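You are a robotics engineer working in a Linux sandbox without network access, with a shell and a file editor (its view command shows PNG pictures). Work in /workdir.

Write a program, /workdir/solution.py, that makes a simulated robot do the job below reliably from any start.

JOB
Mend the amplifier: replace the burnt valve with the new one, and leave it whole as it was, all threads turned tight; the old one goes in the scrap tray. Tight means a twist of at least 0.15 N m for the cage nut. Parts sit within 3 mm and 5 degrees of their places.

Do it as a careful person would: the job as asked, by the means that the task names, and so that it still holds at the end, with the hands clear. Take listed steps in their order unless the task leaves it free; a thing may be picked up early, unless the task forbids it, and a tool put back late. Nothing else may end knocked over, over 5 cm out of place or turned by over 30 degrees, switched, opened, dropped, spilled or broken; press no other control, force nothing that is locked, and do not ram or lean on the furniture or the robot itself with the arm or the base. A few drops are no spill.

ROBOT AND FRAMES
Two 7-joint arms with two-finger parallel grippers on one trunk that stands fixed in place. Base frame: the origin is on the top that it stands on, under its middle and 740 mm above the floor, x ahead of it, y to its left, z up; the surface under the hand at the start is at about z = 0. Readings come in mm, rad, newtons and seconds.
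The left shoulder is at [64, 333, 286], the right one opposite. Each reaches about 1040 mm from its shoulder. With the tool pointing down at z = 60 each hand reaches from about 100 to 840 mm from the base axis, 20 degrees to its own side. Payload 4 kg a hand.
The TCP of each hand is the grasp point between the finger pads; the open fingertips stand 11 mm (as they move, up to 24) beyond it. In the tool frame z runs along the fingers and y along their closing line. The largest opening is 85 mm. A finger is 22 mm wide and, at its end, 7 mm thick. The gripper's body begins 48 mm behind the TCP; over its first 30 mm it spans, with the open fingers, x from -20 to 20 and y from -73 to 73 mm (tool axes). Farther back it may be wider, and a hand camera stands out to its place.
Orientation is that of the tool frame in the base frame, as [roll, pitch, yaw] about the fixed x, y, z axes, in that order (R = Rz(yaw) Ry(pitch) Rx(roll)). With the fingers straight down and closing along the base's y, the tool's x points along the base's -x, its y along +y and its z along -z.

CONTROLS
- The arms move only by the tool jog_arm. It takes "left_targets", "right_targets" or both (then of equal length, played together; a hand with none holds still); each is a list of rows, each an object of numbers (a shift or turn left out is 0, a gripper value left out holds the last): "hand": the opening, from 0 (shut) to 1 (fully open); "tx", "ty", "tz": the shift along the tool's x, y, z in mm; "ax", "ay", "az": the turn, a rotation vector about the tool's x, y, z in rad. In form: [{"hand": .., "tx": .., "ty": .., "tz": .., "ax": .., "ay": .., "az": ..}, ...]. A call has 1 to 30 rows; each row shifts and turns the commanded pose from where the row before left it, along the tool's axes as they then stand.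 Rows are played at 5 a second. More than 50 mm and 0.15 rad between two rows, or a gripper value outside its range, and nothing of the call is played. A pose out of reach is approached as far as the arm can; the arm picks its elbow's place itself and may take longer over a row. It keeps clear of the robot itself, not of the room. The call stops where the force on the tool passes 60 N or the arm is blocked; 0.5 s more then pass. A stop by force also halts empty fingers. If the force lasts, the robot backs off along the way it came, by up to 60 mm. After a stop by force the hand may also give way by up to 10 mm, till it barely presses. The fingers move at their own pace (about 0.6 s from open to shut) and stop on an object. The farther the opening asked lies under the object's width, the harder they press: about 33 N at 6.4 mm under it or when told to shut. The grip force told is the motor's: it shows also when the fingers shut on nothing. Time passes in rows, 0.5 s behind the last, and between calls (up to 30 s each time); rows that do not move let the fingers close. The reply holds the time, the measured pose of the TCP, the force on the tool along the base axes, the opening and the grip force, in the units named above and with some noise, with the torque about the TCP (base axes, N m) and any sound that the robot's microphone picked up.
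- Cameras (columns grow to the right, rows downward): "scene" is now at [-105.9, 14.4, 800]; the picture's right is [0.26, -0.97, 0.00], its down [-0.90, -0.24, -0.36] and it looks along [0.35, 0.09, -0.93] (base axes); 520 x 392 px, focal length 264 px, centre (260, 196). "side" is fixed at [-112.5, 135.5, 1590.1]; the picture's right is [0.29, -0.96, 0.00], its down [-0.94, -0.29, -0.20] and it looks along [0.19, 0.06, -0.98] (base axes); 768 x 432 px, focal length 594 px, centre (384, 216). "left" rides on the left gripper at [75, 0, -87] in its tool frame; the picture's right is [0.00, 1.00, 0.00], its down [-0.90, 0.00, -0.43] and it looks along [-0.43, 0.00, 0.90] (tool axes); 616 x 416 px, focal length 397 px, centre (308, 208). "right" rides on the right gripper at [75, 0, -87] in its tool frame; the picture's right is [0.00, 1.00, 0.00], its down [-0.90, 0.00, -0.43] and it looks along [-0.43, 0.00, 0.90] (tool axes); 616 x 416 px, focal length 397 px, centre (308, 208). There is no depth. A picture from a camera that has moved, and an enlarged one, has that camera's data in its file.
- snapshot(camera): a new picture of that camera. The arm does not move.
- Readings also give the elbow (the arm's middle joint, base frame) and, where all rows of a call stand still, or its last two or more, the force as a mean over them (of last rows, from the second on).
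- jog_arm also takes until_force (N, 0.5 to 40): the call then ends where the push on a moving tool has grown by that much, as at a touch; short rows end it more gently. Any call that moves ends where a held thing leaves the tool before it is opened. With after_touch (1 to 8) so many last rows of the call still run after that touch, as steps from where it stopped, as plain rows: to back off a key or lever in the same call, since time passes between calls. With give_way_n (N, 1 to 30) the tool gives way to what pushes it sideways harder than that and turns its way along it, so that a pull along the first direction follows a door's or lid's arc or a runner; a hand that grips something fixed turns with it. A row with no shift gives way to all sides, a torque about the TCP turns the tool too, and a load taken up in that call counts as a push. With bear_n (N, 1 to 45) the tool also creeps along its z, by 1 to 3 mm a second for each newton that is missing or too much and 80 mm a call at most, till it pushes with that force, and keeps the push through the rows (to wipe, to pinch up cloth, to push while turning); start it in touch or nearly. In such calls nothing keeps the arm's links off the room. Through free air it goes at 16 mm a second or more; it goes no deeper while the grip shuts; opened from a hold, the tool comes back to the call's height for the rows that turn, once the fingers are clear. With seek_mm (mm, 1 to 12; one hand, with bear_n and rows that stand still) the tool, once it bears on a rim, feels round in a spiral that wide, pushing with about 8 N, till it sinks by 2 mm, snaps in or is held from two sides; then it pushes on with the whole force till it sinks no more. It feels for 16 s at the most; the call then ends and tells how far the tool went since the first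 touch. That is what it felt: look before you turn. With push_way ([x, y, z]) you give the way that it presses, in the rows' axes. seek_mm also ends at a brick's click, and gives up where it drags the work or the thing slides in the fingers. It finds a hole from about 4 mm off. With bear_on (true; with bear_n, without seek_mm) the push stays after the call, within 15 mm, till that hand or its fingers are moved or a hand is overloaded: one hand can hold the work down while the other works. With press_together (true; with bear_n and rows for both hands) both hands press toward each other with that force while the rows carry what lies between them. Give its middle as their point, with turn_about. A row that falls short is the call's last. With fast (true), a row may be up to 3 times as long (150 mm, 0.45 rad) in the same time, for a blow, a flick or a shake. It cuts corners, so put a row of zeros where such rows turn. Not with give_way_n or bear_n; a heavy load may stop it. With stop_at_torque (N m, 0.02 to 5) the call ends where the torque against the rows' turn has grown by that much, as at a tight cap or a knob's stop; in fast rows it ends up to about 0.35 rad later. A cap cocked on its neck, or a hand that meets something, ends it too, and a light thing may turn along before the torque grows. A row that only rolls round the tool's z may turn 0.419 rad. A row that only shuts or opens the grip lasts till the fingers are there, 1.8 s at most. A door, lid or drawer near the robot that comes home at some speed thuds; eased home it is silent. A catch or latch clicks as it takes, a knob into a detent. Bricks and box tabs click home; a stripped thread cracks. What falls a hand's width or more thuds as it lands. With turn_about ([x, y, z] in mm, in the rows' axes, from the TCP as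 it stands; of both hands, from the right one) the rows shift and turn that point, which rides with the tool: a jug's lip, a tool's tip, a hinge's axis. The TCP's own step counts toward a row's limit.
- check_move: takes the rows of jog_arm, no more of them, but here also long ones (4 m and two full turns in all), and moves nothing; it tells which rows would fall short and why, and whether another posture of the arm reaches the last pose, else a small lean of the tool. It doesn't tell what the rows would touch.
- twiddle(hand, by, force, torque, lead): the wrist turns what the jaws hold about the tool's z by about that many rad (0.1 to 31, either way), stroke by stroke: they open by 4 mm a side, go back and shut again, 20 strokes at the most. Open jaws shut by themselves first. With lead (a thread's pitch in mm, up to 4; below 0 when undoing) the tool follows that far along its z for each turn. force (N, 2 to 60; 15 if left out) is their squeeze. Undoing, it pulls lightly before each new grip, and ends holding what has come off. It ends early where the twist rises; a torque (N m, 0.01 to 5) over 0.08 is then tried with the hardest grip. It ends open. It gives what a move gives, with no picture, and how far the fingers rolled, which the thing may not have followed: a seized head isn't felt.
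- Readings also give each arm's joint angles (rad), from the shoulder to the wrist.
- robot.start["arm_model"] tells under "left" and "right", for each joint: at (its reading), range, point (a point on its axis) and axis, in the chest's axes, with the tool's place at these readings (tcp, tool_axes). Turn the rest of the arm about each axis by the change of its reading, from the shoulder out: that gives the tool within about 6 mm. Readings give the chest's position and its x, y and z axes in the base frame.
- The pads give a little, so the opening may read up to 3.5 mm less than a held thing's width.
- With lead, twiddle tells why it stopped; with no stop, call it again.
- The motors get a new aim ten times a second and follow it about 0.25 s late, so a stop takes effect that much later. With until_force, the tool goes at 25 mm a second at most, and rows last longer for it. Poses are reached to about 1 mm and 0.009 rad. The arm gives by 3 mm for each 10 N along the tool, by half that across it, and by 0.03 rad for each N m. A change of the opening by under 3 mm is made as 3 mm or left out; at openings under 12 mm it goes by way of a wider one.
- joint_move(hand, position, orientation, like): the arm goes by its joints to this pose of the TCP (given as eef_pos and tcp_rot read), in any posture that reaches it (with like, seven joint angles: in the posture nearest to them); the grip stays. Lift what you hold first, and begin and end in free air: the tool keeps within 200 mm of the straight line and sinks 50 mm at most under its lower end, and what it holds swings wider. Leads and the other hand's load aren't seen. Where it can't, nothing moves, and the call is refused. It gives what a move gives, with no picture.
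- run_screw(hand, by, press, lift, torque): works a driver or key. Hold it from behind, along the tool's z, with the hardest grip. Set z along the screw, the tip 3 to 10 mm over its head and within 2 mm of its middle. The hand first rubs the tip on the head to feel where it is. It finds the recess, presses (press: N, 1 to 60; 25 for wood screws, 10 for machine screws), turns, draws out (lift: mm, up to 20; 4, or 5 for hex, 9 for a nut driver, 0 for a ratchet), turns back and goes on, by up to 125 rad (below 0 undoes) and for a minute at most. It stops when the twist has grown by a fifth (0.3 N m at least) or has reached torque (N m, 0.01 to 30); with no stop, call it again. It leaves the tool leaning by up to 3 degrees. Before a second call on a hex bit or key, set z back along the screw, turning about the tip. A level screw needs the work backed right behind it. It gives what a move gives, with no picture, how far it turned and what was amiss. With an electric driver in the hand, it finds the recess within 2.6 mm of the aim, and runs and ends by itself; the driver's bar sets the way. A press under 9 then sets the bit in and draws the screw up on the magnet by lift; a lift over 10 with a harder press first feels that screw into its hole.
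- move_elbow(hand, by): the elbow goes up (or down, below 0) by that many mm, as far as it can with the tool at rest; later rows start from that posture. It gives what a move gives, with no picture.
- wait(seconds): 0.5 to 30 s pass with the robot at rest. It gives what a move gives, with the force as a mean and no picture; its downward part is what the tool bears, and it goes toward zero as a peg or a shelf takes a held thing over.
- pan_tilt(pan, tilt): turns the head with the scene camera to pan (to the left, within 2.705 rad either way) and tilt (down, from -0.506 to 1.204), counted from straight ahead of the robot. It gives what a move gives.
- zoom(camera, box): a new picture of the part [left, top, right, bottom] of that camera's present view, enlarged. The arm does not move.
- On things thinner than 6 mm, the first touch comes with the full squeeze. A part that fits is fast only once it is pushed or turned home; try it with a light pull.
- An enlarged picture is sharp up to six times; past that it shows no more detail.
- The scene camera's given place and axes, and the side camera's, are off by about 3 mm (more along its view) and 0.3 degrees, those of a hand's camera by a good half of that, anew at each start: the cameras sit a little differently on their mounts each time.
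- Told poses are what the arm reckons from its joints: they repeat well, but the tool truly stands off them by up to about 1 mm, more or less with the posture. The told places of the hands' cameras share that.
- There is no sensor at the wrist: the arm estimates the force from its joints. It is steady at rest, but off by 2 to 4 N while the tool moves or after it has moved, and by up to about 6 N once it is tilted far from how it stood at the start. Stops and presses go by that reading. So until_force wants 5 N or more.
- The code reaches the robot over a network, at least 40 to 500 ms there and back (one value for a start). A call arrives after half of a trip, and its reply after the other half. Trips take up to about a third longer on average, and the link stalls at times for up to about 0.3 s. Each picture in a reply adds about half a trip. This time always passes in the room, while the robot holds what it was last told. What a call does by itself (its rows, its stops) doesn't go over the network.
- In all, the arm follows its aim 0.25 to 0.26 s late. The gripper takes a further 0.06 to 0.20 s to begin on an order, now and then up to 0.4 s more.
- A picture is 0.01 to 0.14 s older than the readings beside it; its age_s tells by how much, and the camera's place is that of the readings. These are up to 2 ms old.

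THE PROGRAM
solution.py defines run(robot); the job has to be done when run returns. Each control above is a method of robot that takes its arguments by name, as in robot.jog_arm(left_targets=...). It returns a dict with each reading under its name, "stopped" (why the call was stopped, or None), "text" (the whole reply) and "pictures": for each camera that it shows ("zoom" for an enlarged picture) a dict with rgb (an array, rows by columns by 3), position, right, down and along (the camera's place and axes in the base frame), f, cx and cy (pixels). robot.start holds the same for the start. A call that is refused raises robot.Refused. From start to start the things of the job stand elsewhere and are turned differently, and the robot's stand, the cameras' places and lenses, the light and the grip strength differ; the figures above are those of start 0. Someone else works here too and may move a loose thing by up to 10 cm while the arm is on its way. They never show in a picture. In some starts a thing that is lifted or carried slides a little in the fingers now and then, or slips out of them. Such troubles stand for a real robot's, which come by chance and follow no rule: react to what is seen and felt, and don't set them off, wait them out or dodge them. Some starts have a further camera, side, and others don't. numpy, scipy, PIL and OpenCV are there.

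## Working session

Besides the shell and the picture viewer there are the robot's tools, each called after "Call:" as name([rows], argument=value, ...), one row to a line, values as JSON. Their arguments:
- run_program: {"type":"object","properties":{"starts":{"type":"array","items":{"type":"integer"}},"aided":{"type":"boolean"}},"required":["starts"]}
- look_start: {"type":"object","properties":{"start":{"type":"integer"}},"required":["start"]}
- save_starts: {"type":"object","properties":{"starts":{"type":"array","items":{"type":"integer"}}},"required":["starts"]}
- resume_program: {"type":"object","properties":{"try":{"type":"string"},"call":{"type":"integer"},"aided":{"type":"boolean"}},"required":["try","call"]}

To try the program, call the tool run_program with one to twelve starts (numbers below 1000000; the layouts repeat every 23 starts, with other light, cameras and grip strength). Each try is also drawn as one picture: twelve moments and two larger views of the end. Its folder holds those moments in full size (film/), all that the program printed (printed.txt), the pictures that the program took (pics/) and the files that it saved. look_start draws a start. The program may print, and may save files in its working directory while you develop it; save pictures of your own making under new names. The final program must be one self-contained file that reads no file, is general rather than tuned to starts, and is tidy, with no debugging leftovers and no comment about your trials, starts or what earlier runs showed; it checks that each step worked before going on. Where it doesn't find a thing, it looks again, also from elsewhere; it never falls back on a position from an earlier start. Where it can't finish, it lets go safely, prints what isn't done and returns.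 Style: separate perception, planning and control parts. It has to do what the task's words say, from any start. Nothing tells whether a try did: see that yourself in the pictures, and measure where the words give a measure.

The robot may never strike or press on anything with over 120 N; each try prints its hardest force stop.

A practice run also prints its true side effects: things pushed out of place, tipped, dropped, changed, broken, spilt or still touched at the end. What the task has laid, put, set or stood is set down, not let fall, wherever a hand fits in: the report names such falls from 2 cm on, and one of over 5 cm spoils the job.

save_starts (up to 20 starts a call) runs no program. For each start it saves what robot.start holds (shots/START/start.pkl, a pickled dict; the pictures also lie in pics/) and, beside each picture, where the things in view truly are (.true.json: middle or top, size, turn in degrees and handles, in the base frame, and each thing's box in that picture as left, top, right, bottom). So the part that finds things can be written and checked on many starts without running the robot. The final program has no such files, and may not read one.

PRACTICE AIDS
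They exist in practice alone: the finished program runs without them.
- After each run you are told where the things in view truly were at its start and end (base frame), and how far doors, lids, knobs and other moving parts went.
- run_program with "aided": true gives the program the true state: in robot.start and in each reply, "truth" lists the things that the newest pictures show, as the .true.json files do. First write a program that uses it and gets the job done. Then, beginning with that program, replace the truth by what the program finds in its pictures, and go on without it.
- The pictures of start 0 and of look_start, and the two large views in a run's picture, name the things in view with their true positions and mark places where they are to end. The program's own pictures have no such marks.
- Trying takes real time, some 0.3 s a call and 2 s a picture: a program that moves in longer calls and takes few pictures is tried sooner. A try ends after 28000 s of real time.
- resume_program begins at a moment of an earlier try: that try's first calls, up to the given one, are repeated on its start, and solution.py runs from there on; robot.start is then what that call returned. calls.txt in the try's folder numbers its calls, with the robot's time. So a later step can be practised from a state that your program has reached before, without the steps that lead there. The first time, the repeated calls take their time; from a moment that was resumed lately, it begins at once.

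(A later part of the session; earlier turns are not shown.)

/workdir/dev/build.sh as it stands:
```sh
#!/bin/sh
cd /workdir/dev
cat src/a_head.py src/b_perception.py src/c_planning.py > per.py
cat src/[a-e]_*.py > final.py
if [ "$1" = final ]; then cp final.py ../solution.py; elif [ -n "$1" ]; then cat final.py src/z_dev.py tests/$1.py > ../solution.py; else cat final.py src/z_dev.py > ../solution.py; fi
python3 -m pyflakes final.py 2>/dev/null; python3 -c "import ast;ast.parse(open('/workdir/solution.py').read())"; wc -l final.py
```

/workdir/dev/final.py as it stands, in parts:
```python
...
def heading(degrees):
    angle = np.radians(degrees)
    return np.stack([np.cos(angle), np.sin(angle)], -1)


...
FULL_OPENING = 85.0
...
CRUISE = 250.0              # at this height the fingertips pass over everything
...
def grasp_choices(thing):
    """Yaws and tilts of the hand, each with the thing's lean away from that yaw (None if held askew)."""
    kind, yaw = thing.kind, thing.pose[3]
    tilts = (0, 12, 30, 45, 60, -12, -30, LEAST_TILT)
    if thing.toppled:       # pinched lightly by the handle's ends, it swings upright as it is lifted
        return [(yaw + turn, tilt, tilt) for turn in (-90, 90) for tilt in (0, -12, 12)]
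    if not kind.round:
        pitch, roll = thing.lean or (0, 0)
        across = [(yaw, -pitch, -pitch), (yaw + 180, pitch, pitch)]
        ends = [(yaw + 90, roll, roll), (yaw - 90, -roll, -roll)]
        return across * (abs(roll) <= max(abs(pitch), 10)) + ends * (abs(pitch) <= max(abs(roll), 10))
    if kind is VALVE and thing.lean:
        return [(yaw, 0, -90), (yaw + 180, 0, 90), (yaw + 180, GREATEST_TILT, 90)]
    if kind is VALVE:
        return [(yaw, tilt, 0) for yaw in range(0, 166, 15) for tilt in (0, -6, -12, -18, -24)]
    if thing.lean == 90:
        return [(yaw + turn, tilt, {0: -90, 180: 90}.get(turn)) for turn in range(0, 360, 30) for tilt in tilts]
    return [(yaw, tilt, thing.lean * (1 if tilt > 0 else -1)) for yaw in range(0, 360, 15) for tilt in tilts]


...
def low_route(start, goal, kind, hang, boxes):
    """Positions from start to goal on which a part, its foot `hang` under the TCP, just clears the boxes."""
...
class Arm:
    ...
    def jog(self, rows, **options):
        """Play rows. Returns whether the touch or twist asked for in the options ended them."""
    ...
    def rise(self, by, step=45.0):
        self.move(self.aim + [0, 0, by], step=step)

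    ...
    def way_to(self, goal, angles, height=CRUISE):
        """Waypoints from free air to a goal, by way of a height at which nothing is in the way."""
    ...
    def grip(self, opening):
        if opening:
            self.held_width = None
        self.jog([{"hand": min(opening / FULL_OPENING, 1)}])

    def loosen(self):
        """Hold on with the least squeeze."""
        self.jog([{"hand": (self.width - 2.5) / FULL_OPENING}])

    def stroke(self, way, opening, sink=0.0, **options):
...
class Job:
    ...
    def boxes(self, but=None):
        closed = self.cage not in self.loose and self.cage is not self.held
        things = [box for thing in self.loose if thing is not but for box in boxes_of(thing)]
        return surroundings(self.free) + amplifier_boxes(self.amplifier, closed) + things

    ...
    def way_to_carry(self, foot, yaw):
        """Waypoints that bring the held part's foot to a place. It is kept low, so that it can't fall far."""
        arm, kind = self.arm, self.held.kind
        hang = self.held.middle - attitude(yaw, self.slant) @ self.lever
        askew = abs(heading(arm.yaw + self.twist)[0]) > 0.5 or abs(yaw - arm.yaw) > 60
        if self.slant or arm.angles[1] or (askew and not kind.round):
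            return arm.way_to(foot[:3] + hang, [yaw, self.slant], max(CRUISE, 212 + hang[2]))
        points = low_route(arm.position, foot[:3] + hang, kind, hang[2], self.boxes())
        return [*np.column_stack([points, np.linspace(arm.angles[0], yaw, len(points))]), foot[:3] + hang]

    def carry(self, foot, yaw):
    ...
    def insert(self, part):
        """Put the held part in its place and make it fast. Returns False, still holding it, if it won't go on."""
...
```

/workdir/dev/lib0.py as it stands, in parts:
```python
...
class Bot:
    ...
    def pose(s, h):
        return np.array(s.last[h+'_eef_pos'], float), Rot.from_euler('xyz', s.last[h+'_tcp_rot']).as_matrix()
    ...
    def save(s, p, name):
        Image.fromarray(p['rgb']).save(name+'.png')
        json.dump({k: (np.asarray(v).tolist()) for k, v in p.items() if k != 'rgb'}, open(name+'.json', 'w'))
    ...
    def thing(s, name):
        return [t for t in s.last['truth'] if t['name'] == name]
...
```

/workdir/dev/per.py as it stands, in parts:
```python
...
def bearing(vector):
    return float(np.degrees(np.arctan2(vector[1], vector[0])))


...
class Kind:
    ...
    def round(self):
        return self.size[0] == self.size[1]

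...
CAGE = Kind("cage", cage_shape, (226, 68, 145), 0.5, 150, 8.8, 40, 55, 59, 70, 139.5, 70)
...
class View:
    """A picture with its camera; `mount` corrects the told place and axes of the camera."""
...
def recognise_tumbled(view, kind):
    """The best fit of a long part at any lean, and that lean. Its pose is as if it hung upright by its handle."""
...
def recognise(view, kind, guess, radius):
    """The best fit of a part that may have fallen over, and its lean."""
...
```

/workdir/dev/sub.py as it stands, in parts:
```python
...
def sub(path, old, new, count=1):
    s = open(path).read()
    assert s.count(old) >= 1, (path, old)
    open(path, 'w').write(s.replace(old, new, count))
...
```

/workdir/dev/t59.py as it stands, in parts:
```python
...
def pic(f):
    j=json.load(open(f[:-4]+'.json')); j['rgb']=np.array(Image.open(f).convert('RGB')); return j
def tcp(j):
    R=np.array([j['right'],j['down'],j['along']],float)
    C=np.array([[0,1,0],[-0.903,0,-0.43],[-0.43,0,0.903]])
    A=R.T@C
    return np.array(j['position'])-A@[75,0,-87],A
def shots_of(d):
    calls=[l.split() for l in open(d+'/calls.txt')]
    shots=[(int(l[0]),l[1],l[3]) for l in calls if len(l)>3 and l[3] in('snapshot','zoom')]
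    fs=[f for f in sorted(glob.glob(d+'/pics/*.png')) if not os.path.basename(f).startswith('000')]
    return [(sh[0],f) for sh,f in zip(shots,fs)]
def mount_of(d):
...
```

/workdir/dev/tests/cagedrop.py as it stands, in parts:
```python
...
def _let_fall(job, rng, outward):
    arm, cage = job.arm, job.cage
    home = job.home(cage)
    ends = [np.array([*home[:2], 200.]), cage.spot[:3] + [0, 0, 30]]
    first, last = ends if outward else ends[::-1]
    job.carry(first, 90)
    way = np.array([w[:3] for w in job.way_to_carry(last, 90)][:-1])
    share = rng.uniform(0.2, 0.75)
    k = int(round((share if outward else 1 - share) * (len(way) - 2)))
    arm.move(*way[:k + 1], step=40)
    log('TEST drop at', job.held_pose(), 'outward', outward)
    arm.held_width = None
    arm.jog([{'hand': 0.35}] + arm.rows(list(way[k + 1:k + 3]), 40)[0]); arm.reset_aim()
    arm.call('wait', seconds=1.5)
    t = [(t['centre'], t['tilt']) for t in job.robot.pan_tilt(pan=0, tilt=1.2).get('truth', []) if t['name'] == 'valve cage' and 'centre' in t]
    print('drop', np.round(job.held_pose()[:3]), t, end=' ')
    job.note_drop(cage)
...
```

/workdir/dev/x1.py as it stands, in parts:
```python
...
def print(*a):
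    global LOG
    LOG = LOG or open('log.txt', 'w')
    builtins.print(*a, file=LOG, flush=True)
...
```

View /workdir/dev/v73.png

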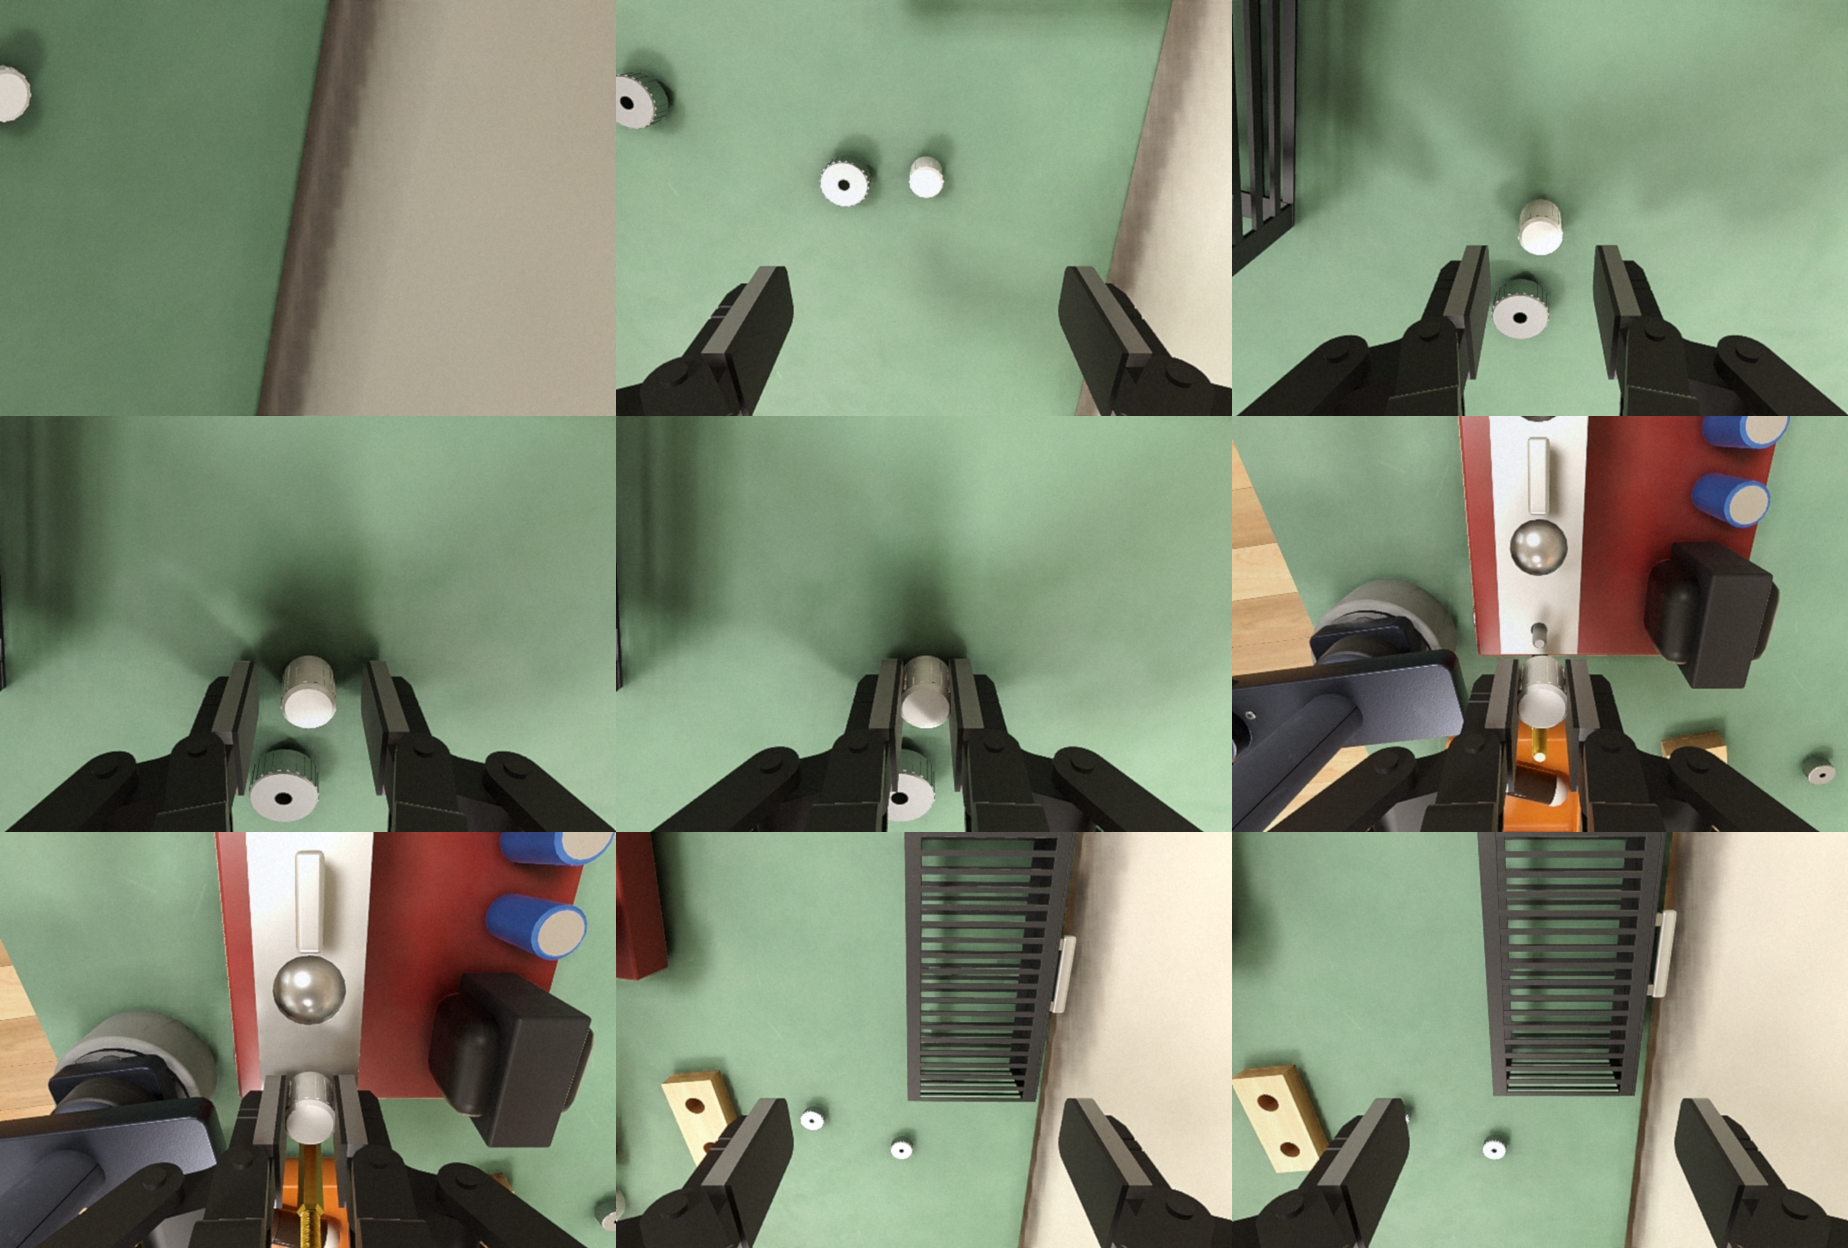

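View /workdir/runs/062_start261/film.png

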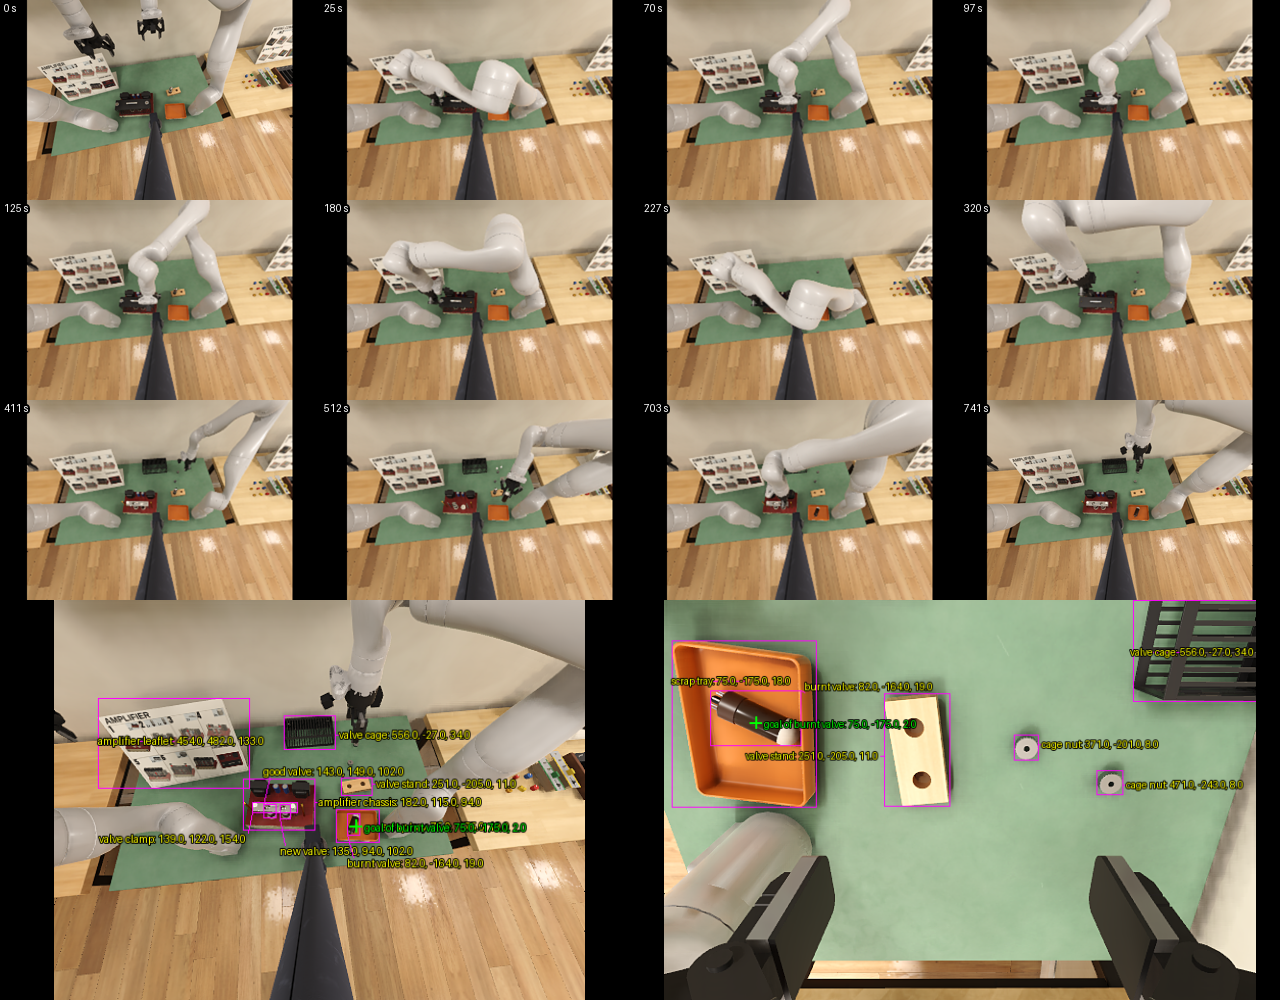

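```bash
cd /workdir/dev; sed -n 110,152p ../runs/062_start261/calls.txt | awk '{print $1,$2,$4}' | tr '\n' ';'; python3 - <<'E'
import sys; sys.path.insert(0,'/workdir/dev')
from t59 import *
d='/workdir/runs/062_start261'
S=dict(shots_of(d))
print()
for c in (123,126,129,132,135,148):
    p,A=tcp(pic(S[c])); print(c,p,bearing(A[:,0]),A[:,2])
ims=[np.array(Image.open(S[c]).convert('RGB').resize((616,416))) for c in (123,126,129,132,135,148)]
Image.fromarray(np.vstack([np.hstack(ims[i:i+3]) for i in (0,3)])).save('/workdir/dev/v73.png')
mount,amp=mount_of(d)
for c in (126,129,132):
    print(c,recognise(View(pic(S[c]),mount),CAGE,np.array([176,100,0,90.]),150))
E
```

```text
110 303.9 snapshot;111 305.2 jog_arm;112 306.4 jog_arm;113 307.6 jog_arm;114 309.6 jog_arm;115 310.8 jog_arm;116 312.0 jog_arm;117 313.2 jog_arm;118 314.4 jog_arm;119 316.0 jog_arm;120 317.4 jog_arm;121 318.6 wait;122 320.1 jog_arm;123 320.2 snapshot;124 320.4 check_move;125 322.4 jog_arm;126 322.5 snapshot;127 332.1 check_move;128 335.2 jog_arm;129 335.3 snapshot;130 345.0 check_move;131 348.1 jog_arm;132 348.2 snapshot;133 356.5 check_move;134 358.3 jog_arm;135 358.4 snapshot;136 361.9 check_move;137 363.9 jog_arm;138 364.7 jog_arm;139 365.9 jog_arm;140 367.7 jog_arm;141 368.9 jog_arm;142 370.5 jog_arm;143 370.8 check_move;144 374.4 jog_arm;145 375.6 wait;146 375.7 check_move;147 377.3 jog_arm;148 377.4 snapshot;149 385.5 check_move;150 387.3 jog_arm;151 387.4 snapshot;152 392.2 jog_arm;
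123 [138.4 120.3 358. ] 82.02874543926376 [ 0. -0. -1.]
126 [176.9 128.2 291.2] 89.95590890034576 [ 0. -0. -1.]
129 [201.7 103.7 290.8] 19.964165581187874 [-0.  0. -1.]
132 [189.8  49.2 301.6] 89.92880985507763 [ 0. -0. -1.]
135 [179.5  91.5 314.5] 81.97813494347935 [-0. -0. -1.]
148 [485.5  -4.8 291.1] 90.0620737083713 [-0.  0. -1.]
126 (Fit(pose=array([108.1,  70.6,   0. ,  85.1]), support=np.float64(0.31521739130434784), merit=np.int64(-34)), 0)
129 (Fit(pose=array([154.6,  90. ,   0. ,  82.6]), support=np.float64(0.532608695652174), merit=np.int64(6)), 0)
132 (Fit(pose=array([101.2, 103.5,  -4.1, -98.1]), support=np.float64(0.7671232876712328), merit=np.int64(39)), (2.9460294385049886, 92.83770066129061))
```

View /workdir/dev/v73.png

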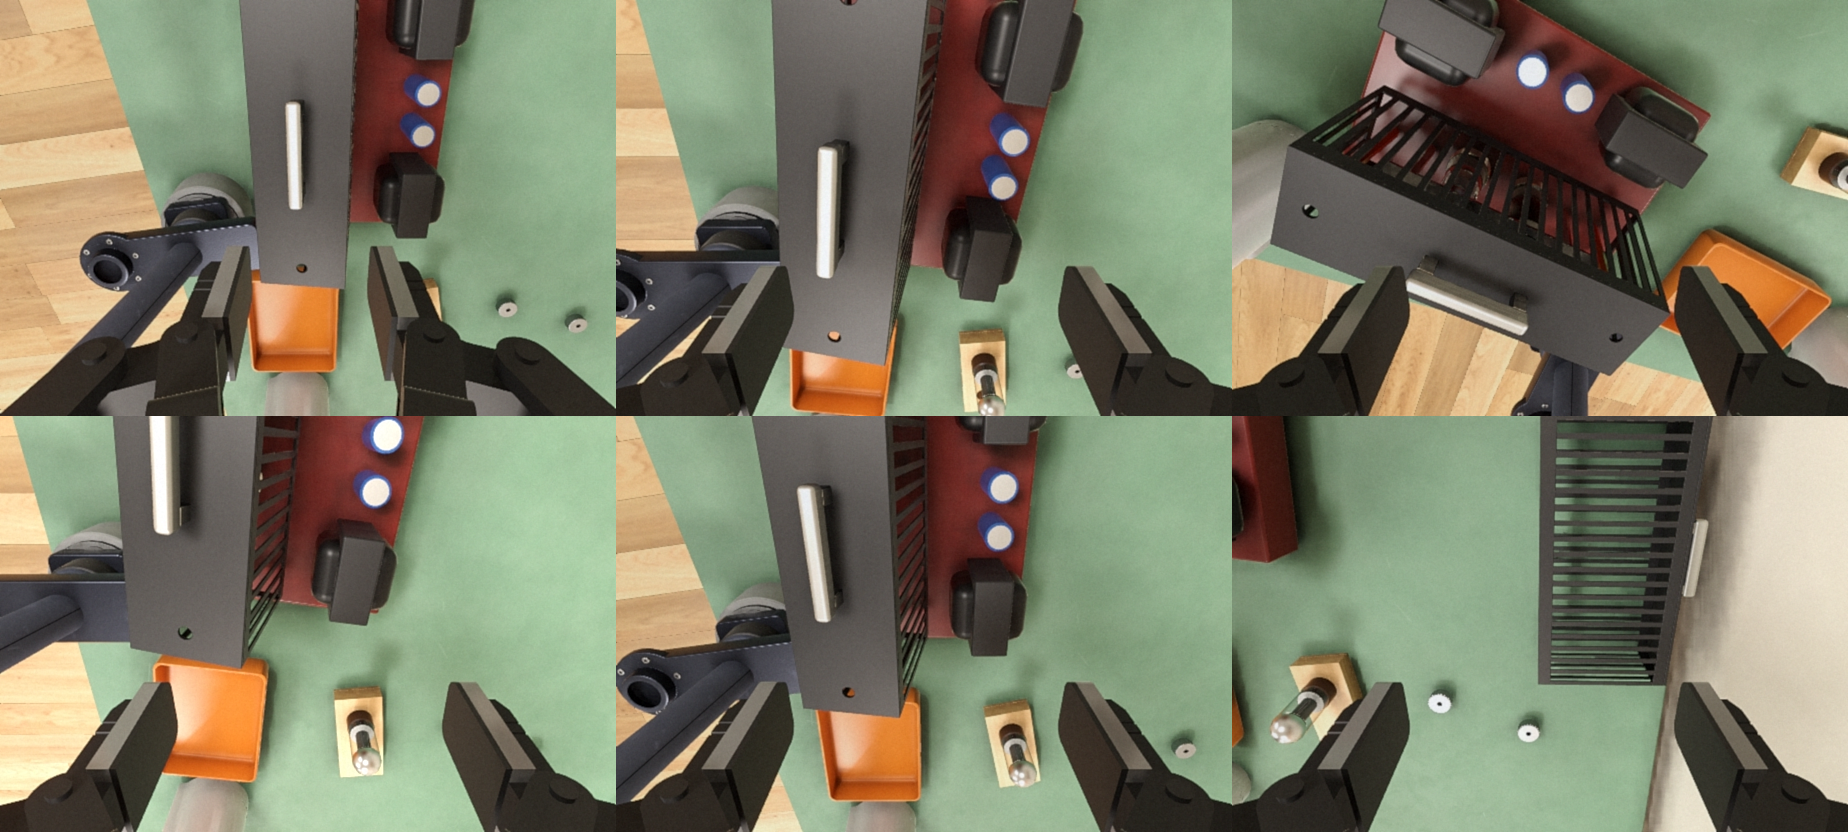

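```bash
cd /workdir/dev; cat tests/r237.py; cat src/z_dev.py; cat t64.py; cat sub.py; python3 - <<'E'
import sys; sys.path.insert(0,'/workdir/dev')
from t59 import *
d='/workdir/runs/062_start261'
S=dict(shots_of(d))
mount,amp=mount_of(d); print(repr(np.round(mount,5).tolist()),np.round(amp,2).tolist())
for c in (123,126,129,132,135):
    print(c,recognise_tumbled(View(pic(S[c]),mount),CAGE))
E
```

```text
import base64, zlib
_st = {k: np.array(v) for k, v in json.loads(zlib.decompress(base64.b64decode("eJztnctuFUcUAH/lymtzNe+e4VcsFpZiVoFEYBZRlH/PXCtIhoyNH+PbdbprUyUZ56bn9JlKAoj8ffHpj2+fby/eH67a45C6NA9dsyzLlFI/XB7eNcc0zu0wdc2qdui6/vLQHttuGdOwdO3SNalv776vaZqubcchpTQtzTClqZv/+4F2/a65b/t+mrpumObvX2/aOQ3dNHQpzePYzfOHy8PF9ac/707Tz8dp7uexaU9nWcb1NGk4Tmnsl65b5q5L43J5WD/m8jDPx2bsh3Zp1+9eH2A4fc7HLzc3pw+6+nj9+9eby8Njuv3yTZ6ZT7iWs4kwj+xzIjysPM8irYF8tIuE89ZMc5h5SoTHk2dcoweLSDihvHdThvB8MyI8kDw3bSGa/sthrikRnkuem+YQyrwhjLMLdT+93J8mEUdEBYPmNuixJZcWEkdEuOKFMt6JZQzaSBwRzYpUnLgnlzFoJXFEVCtUciKeWUaimQQRUaqIzYl4ZhmJdhJERKliNQdxaF+ZCmgpQUS877Fqgzi0r0wFtJQgIt73WLVBHNpXpgJaShAR73vE2gQ+uoxBQwki4n2PWJuIZ5Yvvd88p7CU2V7F8/8do4h2U0Yz7Lv2toe1noA3MP8JgIp3jb45sS5q1/uqNKSIVDwyd8RREIp314T9jkjEur3+KqsrKuKmVIZCxTlpbUSs2X4XW1FTEbejcqeKf8J6iFivfa/57lurqCriShQkWvwT1kPEeu136fd/PHBZEdNVUQO75xIRXoe4RCzXmwldWMB8FEzcPSO8MXGJWK4aMguYhoog7vIRehWXiOUqr7SAZ1dhxd1IQrLiErFc0WMLeFJVlrjvOqFacYlYrjfTm/cW8IyqSOFfdkK94hKxY/vrTYILeC5VsqK84IRwRSdi4XbUzsUFPFHBctJvETL+CSVi7fbQbr0FPEuJcuiv3syNgZ1reoRUlUTE/r1KO/QW8BQlygvYv7Owk+/+mPUQsZEv0wuTCzh5iXJpi0hsMBXzzwLENJ+pBwP8vMtRWTojEVdYswhLEGkVfhXcH8YKOG9RIqxpXCKuUPGWGTGOh/XE5KpS9zMuERep4JuNGMp9WdxKNzE6EZeqAm05YEDWtuYFjEvE1apwu25rixRhtcom4ppVzIW3s9FF2KIaiLhsFXntrWwgERamNiIuXiF2AbxNBtbtCknE9SvELnB3yrxWvE5xiVgFhdgF6n6Z1mrXJy4Ra6EQuwDdMrvKWxvUYZhE7IeqbzntarjFKOARAo1LFfsiMbaw9rKyb6ekp4w5OeXSvXwZ66sr4SI4hSBMIO70VNHL9fqVrCivhNHHKANhOiXMUSEWJOti1hBYwrDDd4EwskJGWZcIC5KTZRY2/1zLjAJhcqXMshIRFsTAVnediGEVMl3EaFSklbGvpd4jYlhlDRkxGhVpZexrmTeHGFwpA0cMRUVcHfta5GUhxlfK2BFDURFXx7wWeD2IURYye8RoVNwFqrit+QdjE7IPq5Ah1izCuhjWum4CMe54V4EYjQq4ORVGNf8oSPQuaDNRcTenppzmn0EE1n0PiFSoeItTdkjzP3VMVnoliFqoQBtTdETzP258PnPMsa8DkQsVZ2HOzfPkM/9zlsJKxouohULsApFvlc38TyZjEpELhdgFIncvZv5HkpGJqIVC7AKROwQz/0PIUohohULsApGvyWX+08uyiEiFQuwCkc+rZf7zynKJCIVC7AKRT2xl/oPK0onoRM0iLAGXvypl/hPKmohIRpUi3D6XD3Yy/9FkfUQUo0oRbp/L/2cy/5mk3GLRWTCEeWkIZUQWmAFTmIv+R7OUCBrB89P8SQki5ecKK4nC3YMZQSlxRPxaSib9egLnmbtplBJHRKOUqZSSTUAZ1E8ylV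LiCCiD+kmmUkoQAU1Q27KVUoIIaILalq2UEkRAE9S2bKWUIAKaoLZlK6UEEdAEtS1bKSWIgCaobdlKKUEENEFty1ZKCSKgCWpbtlJKEAFNUNvyD4yUkkNAEtS2TKWUHAKSoLZlKqXkEJAEtS1TKSWHgCSobZlKKTkEJEFt614qCZsiZc0EFEFty1JKiSGgCGpbllJKDAFFUNuylFJiCCiC2pallBJDQBHUtiyllBgCiqC25W8TkpJDQBLUtkyllBwCkqC25R8qJCWIgCaobdlKKUEENEFty1ZKCSKgCWpbtlJKEAFNUNuylVKCCGiC2patlBJBQA3UozKWUiIIqIF6VMZSSgQBNVCPylhKiSCgBupRGUspQQQ0QW3LVkoJJaAP6rsspZRhCChGlTKTUgYjoBt1yUpKGZKAelQiIyllSALqUYmMpJSBCWhI6bKRUgYmoCGly0ZKGZiAhpQuGyllYAIaUrpspJSBCWhI6bKRUgYmoCGly0ZKGZiAhpQuGylleAJKUqz833hLGZ2AkBQrCylldAJCUqwspJRxCUhI6fJnIqUMSUA9KtGDkbSV8snvJOF8P5zS1ChaSpVSSjFlv5VSKqbst1JKxZT9VkqpmLLfSikVU/ZbKaViyn4rpVRM2W+llIop+62UUjFlv5VSKqbst1JKxZT9VkqpmLLfSikVU/ZbKaViyn4rpVRM2W+llIop+62UUjFlv5VSKqbst1JKxZT9VkqpmLLfSikVU/ZbKaVi6sMa8IvbL9d/Xbw/XPXDsW3bsZ+GNC99My2Xh3dtSscpDdMyLl3b9323fm05tss4tcM8Tmlqu3G4edes3ztPx2mYumFJaRrHpe1Pn/319vrzb6cP75ru2KeuWdIyD/MwtGn9pG6Yj/MyL800pqZvmun0teP6CX27fiW1Sz/O64ev35rGYz+dDrf+JUM7NenDP/8CnXdLBQ=="))).items()}
def _prepare(s):
    s.arm.angles[0] = 90; s.arm.reset_aim()
    s.mount, s.amplifier, s.free, s.tray.pose = _st['mount'], _st['amp'], _st['free'], _st['tray']
    s.new_valve.pose = np.array([208, -220, 10, 0.])
    s.loose = [s.tray, Thing(STAND, _st['stand']), s.new_valve]
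    for part in sorted(s.parts, key=lambda part: -part.kind.size[0]):
        part.pose = s.home(part); s.choose_spot(part)
    for nut in s.parts[:2]:
        nut.pose = nut.spot.copy(); s.loose.append(nut)
    s.cage.pose, s.cage.lean = np.array([465, -6, 0, 90.]), None; s.loose.append(s.cage)
def _steps(s): return [("state", lambda: _prepare(s)), ("cage off", s.take_off, s.cage), ("cage on", s.put_in, s.cage)]
Job.steps = _steps


# ---------------- development logging ----------------
import builtins, json, functools, traceback
np.set_printoptions(precision=1, suppress=True, linewidth=220)
_log = open('log.txt', 'w'); _state = dict(truth=[], n=0, job=None, clock=0, depth=0)
def log(*a): builtins.print(*a, file=_log, flush=True)
def _near(name, X):
    c = [t for t in _state['truth'] if name in t['name'] and 'centre' in t]
    if not c: return None
    t = min(c, key=lambda t: np.linalg.norm(np.array([*t['centre'][:2], t['foot_top_z'][0]])-X[:3]))
    return np.array([*t['centre'][:2], t['foot_top_z'][0]])-X[:3], t['tilt']
class _Robot:
    def __init__(s, r): s.r = r; s.start = r.start; s.Refused = r.Refused; s.n = 0
    def __getattr__(s, name):
        def f(**k):
            s.n += 1
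            try: r = getattr(s.r, name)(**k)
            except s.Refused as e: log('  REFUSED', name, e); raise
            if 'truth' in r: _state['truth'] = r['truth']
            if 'right_eef_pos' in r and name != 'check_move':
                _state['clock'] = r['clock']; g = lambda k: np.array(r['right_'+k])
                extra = [l for l in r['text'].split('\n') if not l.startswith(('left_', 'right_', 'chest', 'head', 'clock', 'stopped')) and 'joints allow' not in l]
                log(f"  #{s.n} [{r['clock']}] {name} {len(k.get('right_targets', []))}{[x for x in k if 'targets' not in x] or ''} p={g('eef_pos')} F={g('ft_force')} Mz={g('moment')[2]} w={g('gripper_width')} g={g('finger_force')} q={g('joint angles')}", (r['stopped'] or '')[:110], extra or '')
            elif name == 'check_move': log(f'  #{s.n} check_move', {k: v for k, v in r.items() if 'short' in k}, r['text'][:200].replace('\n', ' | '))
            else:
                _state['n'] += 1; log(f'  #{s.n} {name}', k, 'pic', _state['n'])
                p = list(r['pictures'].values())[0]; d = {k: np.asarray(v).tolist() for k, v in p.items() if k != 'rgb'}; j = _state['job']
                d.update(truth=r.get('truth', []), mount=j.mount.tolist(), tcp=j.arm.position.tolist(), R=j.arm.axes.tolist(), width=j.arm.width, amp=None if j.amplifier is None else j.amplifier.tolist())
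                from PIL import Image
                Image.fromarray(p['rgb']).save(f"s{_state['n']:03d}.png"); json.dump(d, open(f"s{_state['n']:03d}.json", 'w'))
            return r
        return f
def _fmt(x):
    if isinstance(x, Thing): return f'<{x.kind.name} {x.pose} lean={x.lean}>'
    if isinstance(x, Grasp): return 'Grasp'+str(np.array(x, float))
    if isinstance(x, Kind): return x.name
    if isinstance(x, View): return 'view'
    if isinstance(x, Fit): return f'{x.pose} s={x.support:.2f}'
    if callable(x): return getattr(x, '__name__', 'f')
    if isinstance(x, (tuple, list)): return '('+', '.join(_fmt(y) for y in x)+')'
    if isinstance(x, float): return f'{x:.2f}'
    return str(x)
_NAMES = dict(nut_shape='cage nut', cap_shape='clamp cap', clamp_shape='valve clamp', cage_shape='valve cage', valve_shape='new valve', tray_shape='scrap tray')
def _wrap_fit(f):
    def g(view, shape, guess, *a):
        r = f(view, shape, guess, *a); t = _near(_NAMES.get(shape.__name__, '??'), r.pose)
        log(f"FIT {f.__name__} pic{_state['n']} {shape.__name__} {_fmt(a[:2])} d={r.pose-guess} -> {_fmt(r)}", f'truth-fit={t[0]} tilt {t[1]}' if t else ''); return r
    return g
_locate, _recognise = locate, recognise
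locate, locate_height = _wrap_fit(locate), _wrap_fit(locate_height)
_locate_held = locate_held
def locate_held(view, thing, guess, yaw):
    r = _locate_held(view, thing, guess, yaw); t = _near(_NAMES.get(thing.shape.__name__, '??'), r.pose)
    log(f"HELD {thing.kind.name} d={r.pose-guess} -> {_fmt(r)}", f'truth-fit={t[0]} tilt {t[1]}' if t else ''); return r
def recognise(view, kind, guess, radius):
    global locate
    keep, locate = locate, _locate
    try: r = _recognise(view, kind, guess, radius)
    finally: locate = keep
    t = _near({CLAMP: 'valve clamp', CAGE: 'valve cage', VALVE: ' valve'}.get(kind, kind.name), r[0].pose)
    if r[0].support > 0.6 or view.mm_per_pixel(guess) < 0.7: log(f"REC pic{_state['n']} {kind.name} -> {_fmt(r[0])} m={r[0].merit:.0f} lean={r[1]}", f'truth-fit={t[0]} tilt {t[1]}' if t else '')
    return r
def _wrap(name, f):
    @functools.wraps(f)
    def g(*a, **k):
        args = a[1:] if isinstance(a[0], Job) else a[:1]
        log(f"CALL {name} {_fmt(args)[:150]}")
        try: r = f(*a, **k)
        except Exception as e: log('RAISE', name, type(e).__name__, e); raise
        j = _state['job']
        if r is not None or j.held: log(f'RET {name}', _fmt(r)[:150] if r is not None else '', f'held={j.held_pose()} lever={j.lever}' if j.held else '')
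        return r
    return g
for _n in 'take_off put_in scrap_burnt_valve measure_amplifier find sightings identify reach_for set_right note_drop choose_spot pick_up set_down take_hold enter press push_home touch_top screw_down go_over_tray lay_in_tray check_home withdraw unscrew pull_out check_hold'.split():
    if hasattr(Job, _n): setattr(Job, _n, _wrap(_n, getattr(Job, _n)))
for _n in 'find_burnt_side'.split(): globals()[_n] = _wrap(_n, globals()[_n])
_init = Job.__init__
def _job_init(s, robot): _state['job'] = s; _init(s, robot)
Job.__init__ = _job_init
_run = run
def run(robot):
    try: _run(_Robot(robot))
    except Exception: log(traceback.format_exc()); raise
    j = _state['job']; log('END', _state['clock'], 'mount', j.mount[:3], np.degrees(j.mount[3:])*10, 'amp', j.amplifier)
import json, re, sys, numpy as np, cv2
from PIL import Image
from per import *
def load(d,n):
    j=json.load(open(f'{d}/s{n:03d}.json')); j['rgb']=np.array(Image.open(f'{d}/s{n:03d}.png').convert('RGB'))
    return View(j,np.array(j['mount'])),j
if __name__=='__main__':
    tiles=[]
    for s,ns in ((88,(23,28)),(90,(33,38)),(91,(23,None))):
        d=f'/workdir/runs/053_start{s}'
        recs=[(int(m[1]),np.array(m[2].split(),float),float(m[3]),int(m[4])) for m in re.finditer(r'REC pic(\d+) cage nut -> \[(.*?)\] s=(\S+) m=\S+ lean=(\d+)',open(d+'/log.txt').read())]
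        for n in ns:
            n=n or recs[-1][0]
            v,j=load(d,n); im=j['rgb'].copy()
            for k,p,sup,lean in recs:
                if k==n and sup>=0.6:
                    px,_=trace(v,visible_edges(v,POSTURES[NUT][lean],p),p)
                    for q in px: cv2.circle(im,(int(q[0]),int(q[1])),0,(255,0,255),-1)
                    cv2.putText(im,f'z{p[2]:.0f} {sup}',tuple(int(x) for x in px.max(0)),0,0.45,(255,255,0),1)
            cv2.putText(im,f'{s} pic{n}',(4,14),0,0.5,(255,0,0),1); tiles.append(cv2.resize(im,(616,416)))
    Image.fromarray(np.vstack([np.hstack(tiles[0::2]),np.hstack(tiles[1::2])])).save('false_053.png')
H,B,P,A,E,Z=['/workdir/dev/src/'+n for n in ('a_head.py','b_perception.py','c_planning.py','d_arm.py','e_job.py','z_dev.py')]
def sub(path, old, new, count=1):
    s = open(path).read()
    assert s.count(old) >= 1, (path, old)
    open(path, 'w').write(s.replace(old, new, count))
def between(path, a, b, new):
    s=open(path).read(); i=s.index(a); j=s.index(b, i); open(path,'w').write(s[:i]+new+s[j:])
[-0.63681, -0.47824, -2.48504, -0.00067, 0.00058, 8e-05] [138.87, 121.07, 0.0, 82.02]
123 (Fit(pose=array([129.1, 117. ,  64. , -97.4]), support=np.float64(0.7889908256880734), merit=np.int64(63)), (-0.36071142445207444, 6.239892483638593))
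126 (Fit(pose=array([  54.2,   82.6,   -7.7, -180.5]), support=np.float64(0.46296296296296297), merit=np.int64(-8)), (-1.32335112528761, 30.81410470036203))
129 (Fit(pose=array([127.5, 119.3,  65.7, -96.9]), support=np.float64(0.6475409836065574), merit=np.int64(36)), (-0.8606968573895082, 3.0953129851595635))
132 (Fit(pose=array([101.2, 103.5,  -4.1, -98.1]), support=np.float64(0.7671232876712328), merit=np.int64(39)), (2.9460294385049886, 92.83770066129061))
135 (Fit(pose=array([127.7, 118.4,  64.7, -97.2]), support=np.float64(0.875), merit=np.int64(78)), (-0.8331464418650992, 9.005153175746504))
```

```bash
cd /workdir/dev; ls tests; python3 - <<'E'
from sub import *
sub(E,'''        askew = abs(heading(arm.yaw + self.twist)[0]) > 0.5 or abs(yaw - arm.yaw) > 60
        if self.slant or arm.angles[1] or (askew and not kind.round):
            return arm.way_to(foot[:3] + hang, [yaw, self.slant], max(CRUISE, 212 + hang[2]))
        points = low_route(arm.position, foot[:3] + hang, kind, hang[2], self.boxes())
        return [*np.column_stack([points, np.linspace(arm.angles[0], yaw, len(points))]), foot[:3] + hang]
''','''        if (self.slant or arm.angles[1]) and kind is not CAGE:
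            return arm.way_to(foot[:3] + hang, [yaw, self.slant], max(CRUISE, 212 + hang[2]))
        if abs(heading(arm.yaw + self.twist)[0]) > 0.5 or abs(yaw - arm.yaw) > 60:
            length, _, height = kind.size
            kind = replace(kind, size=(length, length, height))     # as it turns, it sweeps a disc
        points = low_route(arm.position, foot[:3] + hang, kind, hang[2], self.boxes())
        return [*np.column_stack([points, np.linspace([arm.angles[0], 0], [yaw, 0], len(points))]), foot[:3] + hang]
''')
sub(E,'''                    if thing.toppled:
                        self.arm.loosen()
                    self.arm.rise(30 - min(thing.pose[2], 0), step=10)
                    return True
''','''                    if thing.toppled:
                        self.arm.lift_loosely(140)
                    else:
                        self.arm.rise(30 - min(thing.pose[2], 0), step=10)
                    return True
''')
sub(A,'''    def loosen(self):
        """Hold on with the least squeeze."""
        self.jog([{"hand": (self.width - 2.5) / FULL_OPENING}])
''','''    def lift_loosely(self, by):
        """Rise with the least squeeze, so that what is held swings down, and then hold it fast."""
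        self.jog([{"hand": (self.width - 2.5) / FULL_OPENING}])
        self.rise(by, step=10)
        self.grip(0)
''')
E
sed -i 's/rng.uniform(0.2, 0.75)/rng.uniform(0.0, 0.85)/' tests/cagedrop.py
./build.sh cagedrop; awk 'length>120' final.py; grep -n "CALL set_right" -B14 -A14 ../runs/060_start15/log.txt | cut -c1-210 | tail -42
```

```text
cage.py
cagedrop.py
drop.py
hand.py
offstud.py
r237.py
slip.py
wall.py
1862 final.py
373-  #233 [496.4] jog_arm 3 p=[178.1  34.2 265.1] F=[-0.3 -0.7 -0.1] Mz=0.03 w=85.3 g=0.2 q=[ 1.   0.2 -0.3  1.7  0.1  1.2 -1.2]  
374-  #234 [497.6] jog_arm 3 p=[178.1  34.2 265. ] F=[-0.1 -0.7  0. ] Mz=0.03 w=85.3 g=0.0 q=[ 1.   0.2 -0.3  1.7  0.1  1.2 -1.2]  
375-  #235 [498.8] jog_arm 3 p=[177.   33.3 266. ] F=[-0.3 -0.8 -0.2] Mz=-0.02 w=85.3 g=0.0 q=[ 1.   0.2 -0.3  1.7  0.1  1.2 -1.2]  
376-  #236 [499.5] jog_arm 1['until_force'] p=[177.1  33.2 264.8] F=[-0.4 -0.8  0.2] Mz=0.0 w=85.3 g=0.1 q=[ 1.   0.2 -0.3  1.7  0.1  1.2 -1.2]  
377-RET reach_for Grasp[ 6.3  0.  70.  85.  19.   0.   0.   3.5] 
378-  #237 [500.7] jog_arm 3 p=[177.4  34.5 260.2] F=[-1.4 -1.5  0.6] Mz=0.04 w=85.3 g=0.1 q=[ 1.   0.2 -0.3  1.8  0.1  1.2 -1.2]  
379-  #238 [501.9] jog_arm 3 p=[177.6  33.4 260.2] F=[-1.3 -1.1  0.4] Mz=0.05 w=85.3 g=0.0 q=[ 1.   0.2 -0.3  1.8  0.1  1.2 -1.2]  
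380-  #239 [503.0] jog_arm 3 p=[177.4  34.7 259.9] F=[-1.1 -1.6  0.2] Mz=0.13 w=85.3 g=0.0 q=[ 1.   0.2 -0.3  1.8  0.1  1.2 -1.2]  
381-  #240 [504.8] jog_arm 6['until_force'] p=[177.6  34.1 230.4] F=[-0.4 -0.7  0.6] Mz=0.14 w=85.3 g=0.1 q=[ 1.   0.3 -0.3  1.8  0.1  1.1 -1.3]  
382-CALL take_hold (<cage [177.6  33.8  86.2 -83.7] lean=(5.787727699653369, 29.607362844094492)>, 70)
383-  #241 [506.5] jog_arm 1 p=[177.5  34.3 231.2] F=[-1.8  0.9  2.3] Mz=0.09 w=70.9 g=34.5 q=[ 1.   0.3 -0.3  1.8  0.1  1.1 -1.2]  
384-RET take_hold True held=[177.6  33.8  86.2 -83.7] lever=[0.1 0.5 5.5]
385-  #242 [507.7] jog_arm 1 p=[177.6  34.3 231.2] F=[-3.3 -0.3  2.2] Mz=0.34 w=70.9 g=22.0 q=[ 1.   0.3 -0.3  1.8  0.1  1.1 -1.2]  
386-  #243 [509.5] jog_arm 6 p=[178.7  34.  260.7] F=[ 0.  -1.6 -5.2] Mz=-0.22 w=70.6 g=20.4 q=[ 1.   0.2 -0.3  1.7  0.1  1.2 -1.2]  
387:CALL set_right (<cage [177.6  33.8  86.2 -83.7] lean=0>, <cage [177.6  33.8  86.2 -83.7] lean=(5.787727699653369, 29.607362844094492)>, Grasp[ 6.3  0.  70.  85.  19.
388-  #244 check_move {} every row is in reach
389-CALL set_down (<cage [177.6  33.8  86.2 -83.7] lean=0>, 0)
390-  #245 [514.2] jog_arm 21 p=[484.9 -29.9 174.4] F=[ 0.3 -0.7  0.1] Mz=-0.03 w=67.7 g=0.1 q=[ 0.5  0.6 -0.1  1.4  0.1  1.1 -0.7] stopped in row 20 (right hand): the held thing left the tool; the commanded po
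391-  #246 [515.3] wait 0['seconds'] p=[484.9 -29.9 174.5] F=[ 0.2 -0.6 -0.1] Mz=-0.06 w=67.7 g=0.1 q=[ 0.5  0.6 -0.1  1.4  0.1  1.1 -0.7]  
392-RAISE set_down Dropped 
393-RAISE set_right Dropped 
394-RAISE pick_up Dropped 
395-CALL note_drop (<cage [177.6  33.8  86.2 -83.7] lean=0>)
396-CALL pick_up (<cage [485.  -30.4   0.  -90.3] lean=None>)
397-CALL find (<cage [485.  -30.4   0.  -90.3] lean=None>)
398-  #247 check_move {} every row is in reach
399-  #248 [519.5] jog_arm 18 p=[484.6  -5.2 289.4] F=[ 0.  -1.9 -0.3] Mz=0.12 w=85.3 g=0.0 q=[ 0.4  0.6 -0.5  1.1  0.3  1.5  0.7]  
400-CALL sightings (<cage [485.  -30.4   0.  -90.3] lean=None>)
401-  #249 snapshot {'camera': 'right'} pic 43
```

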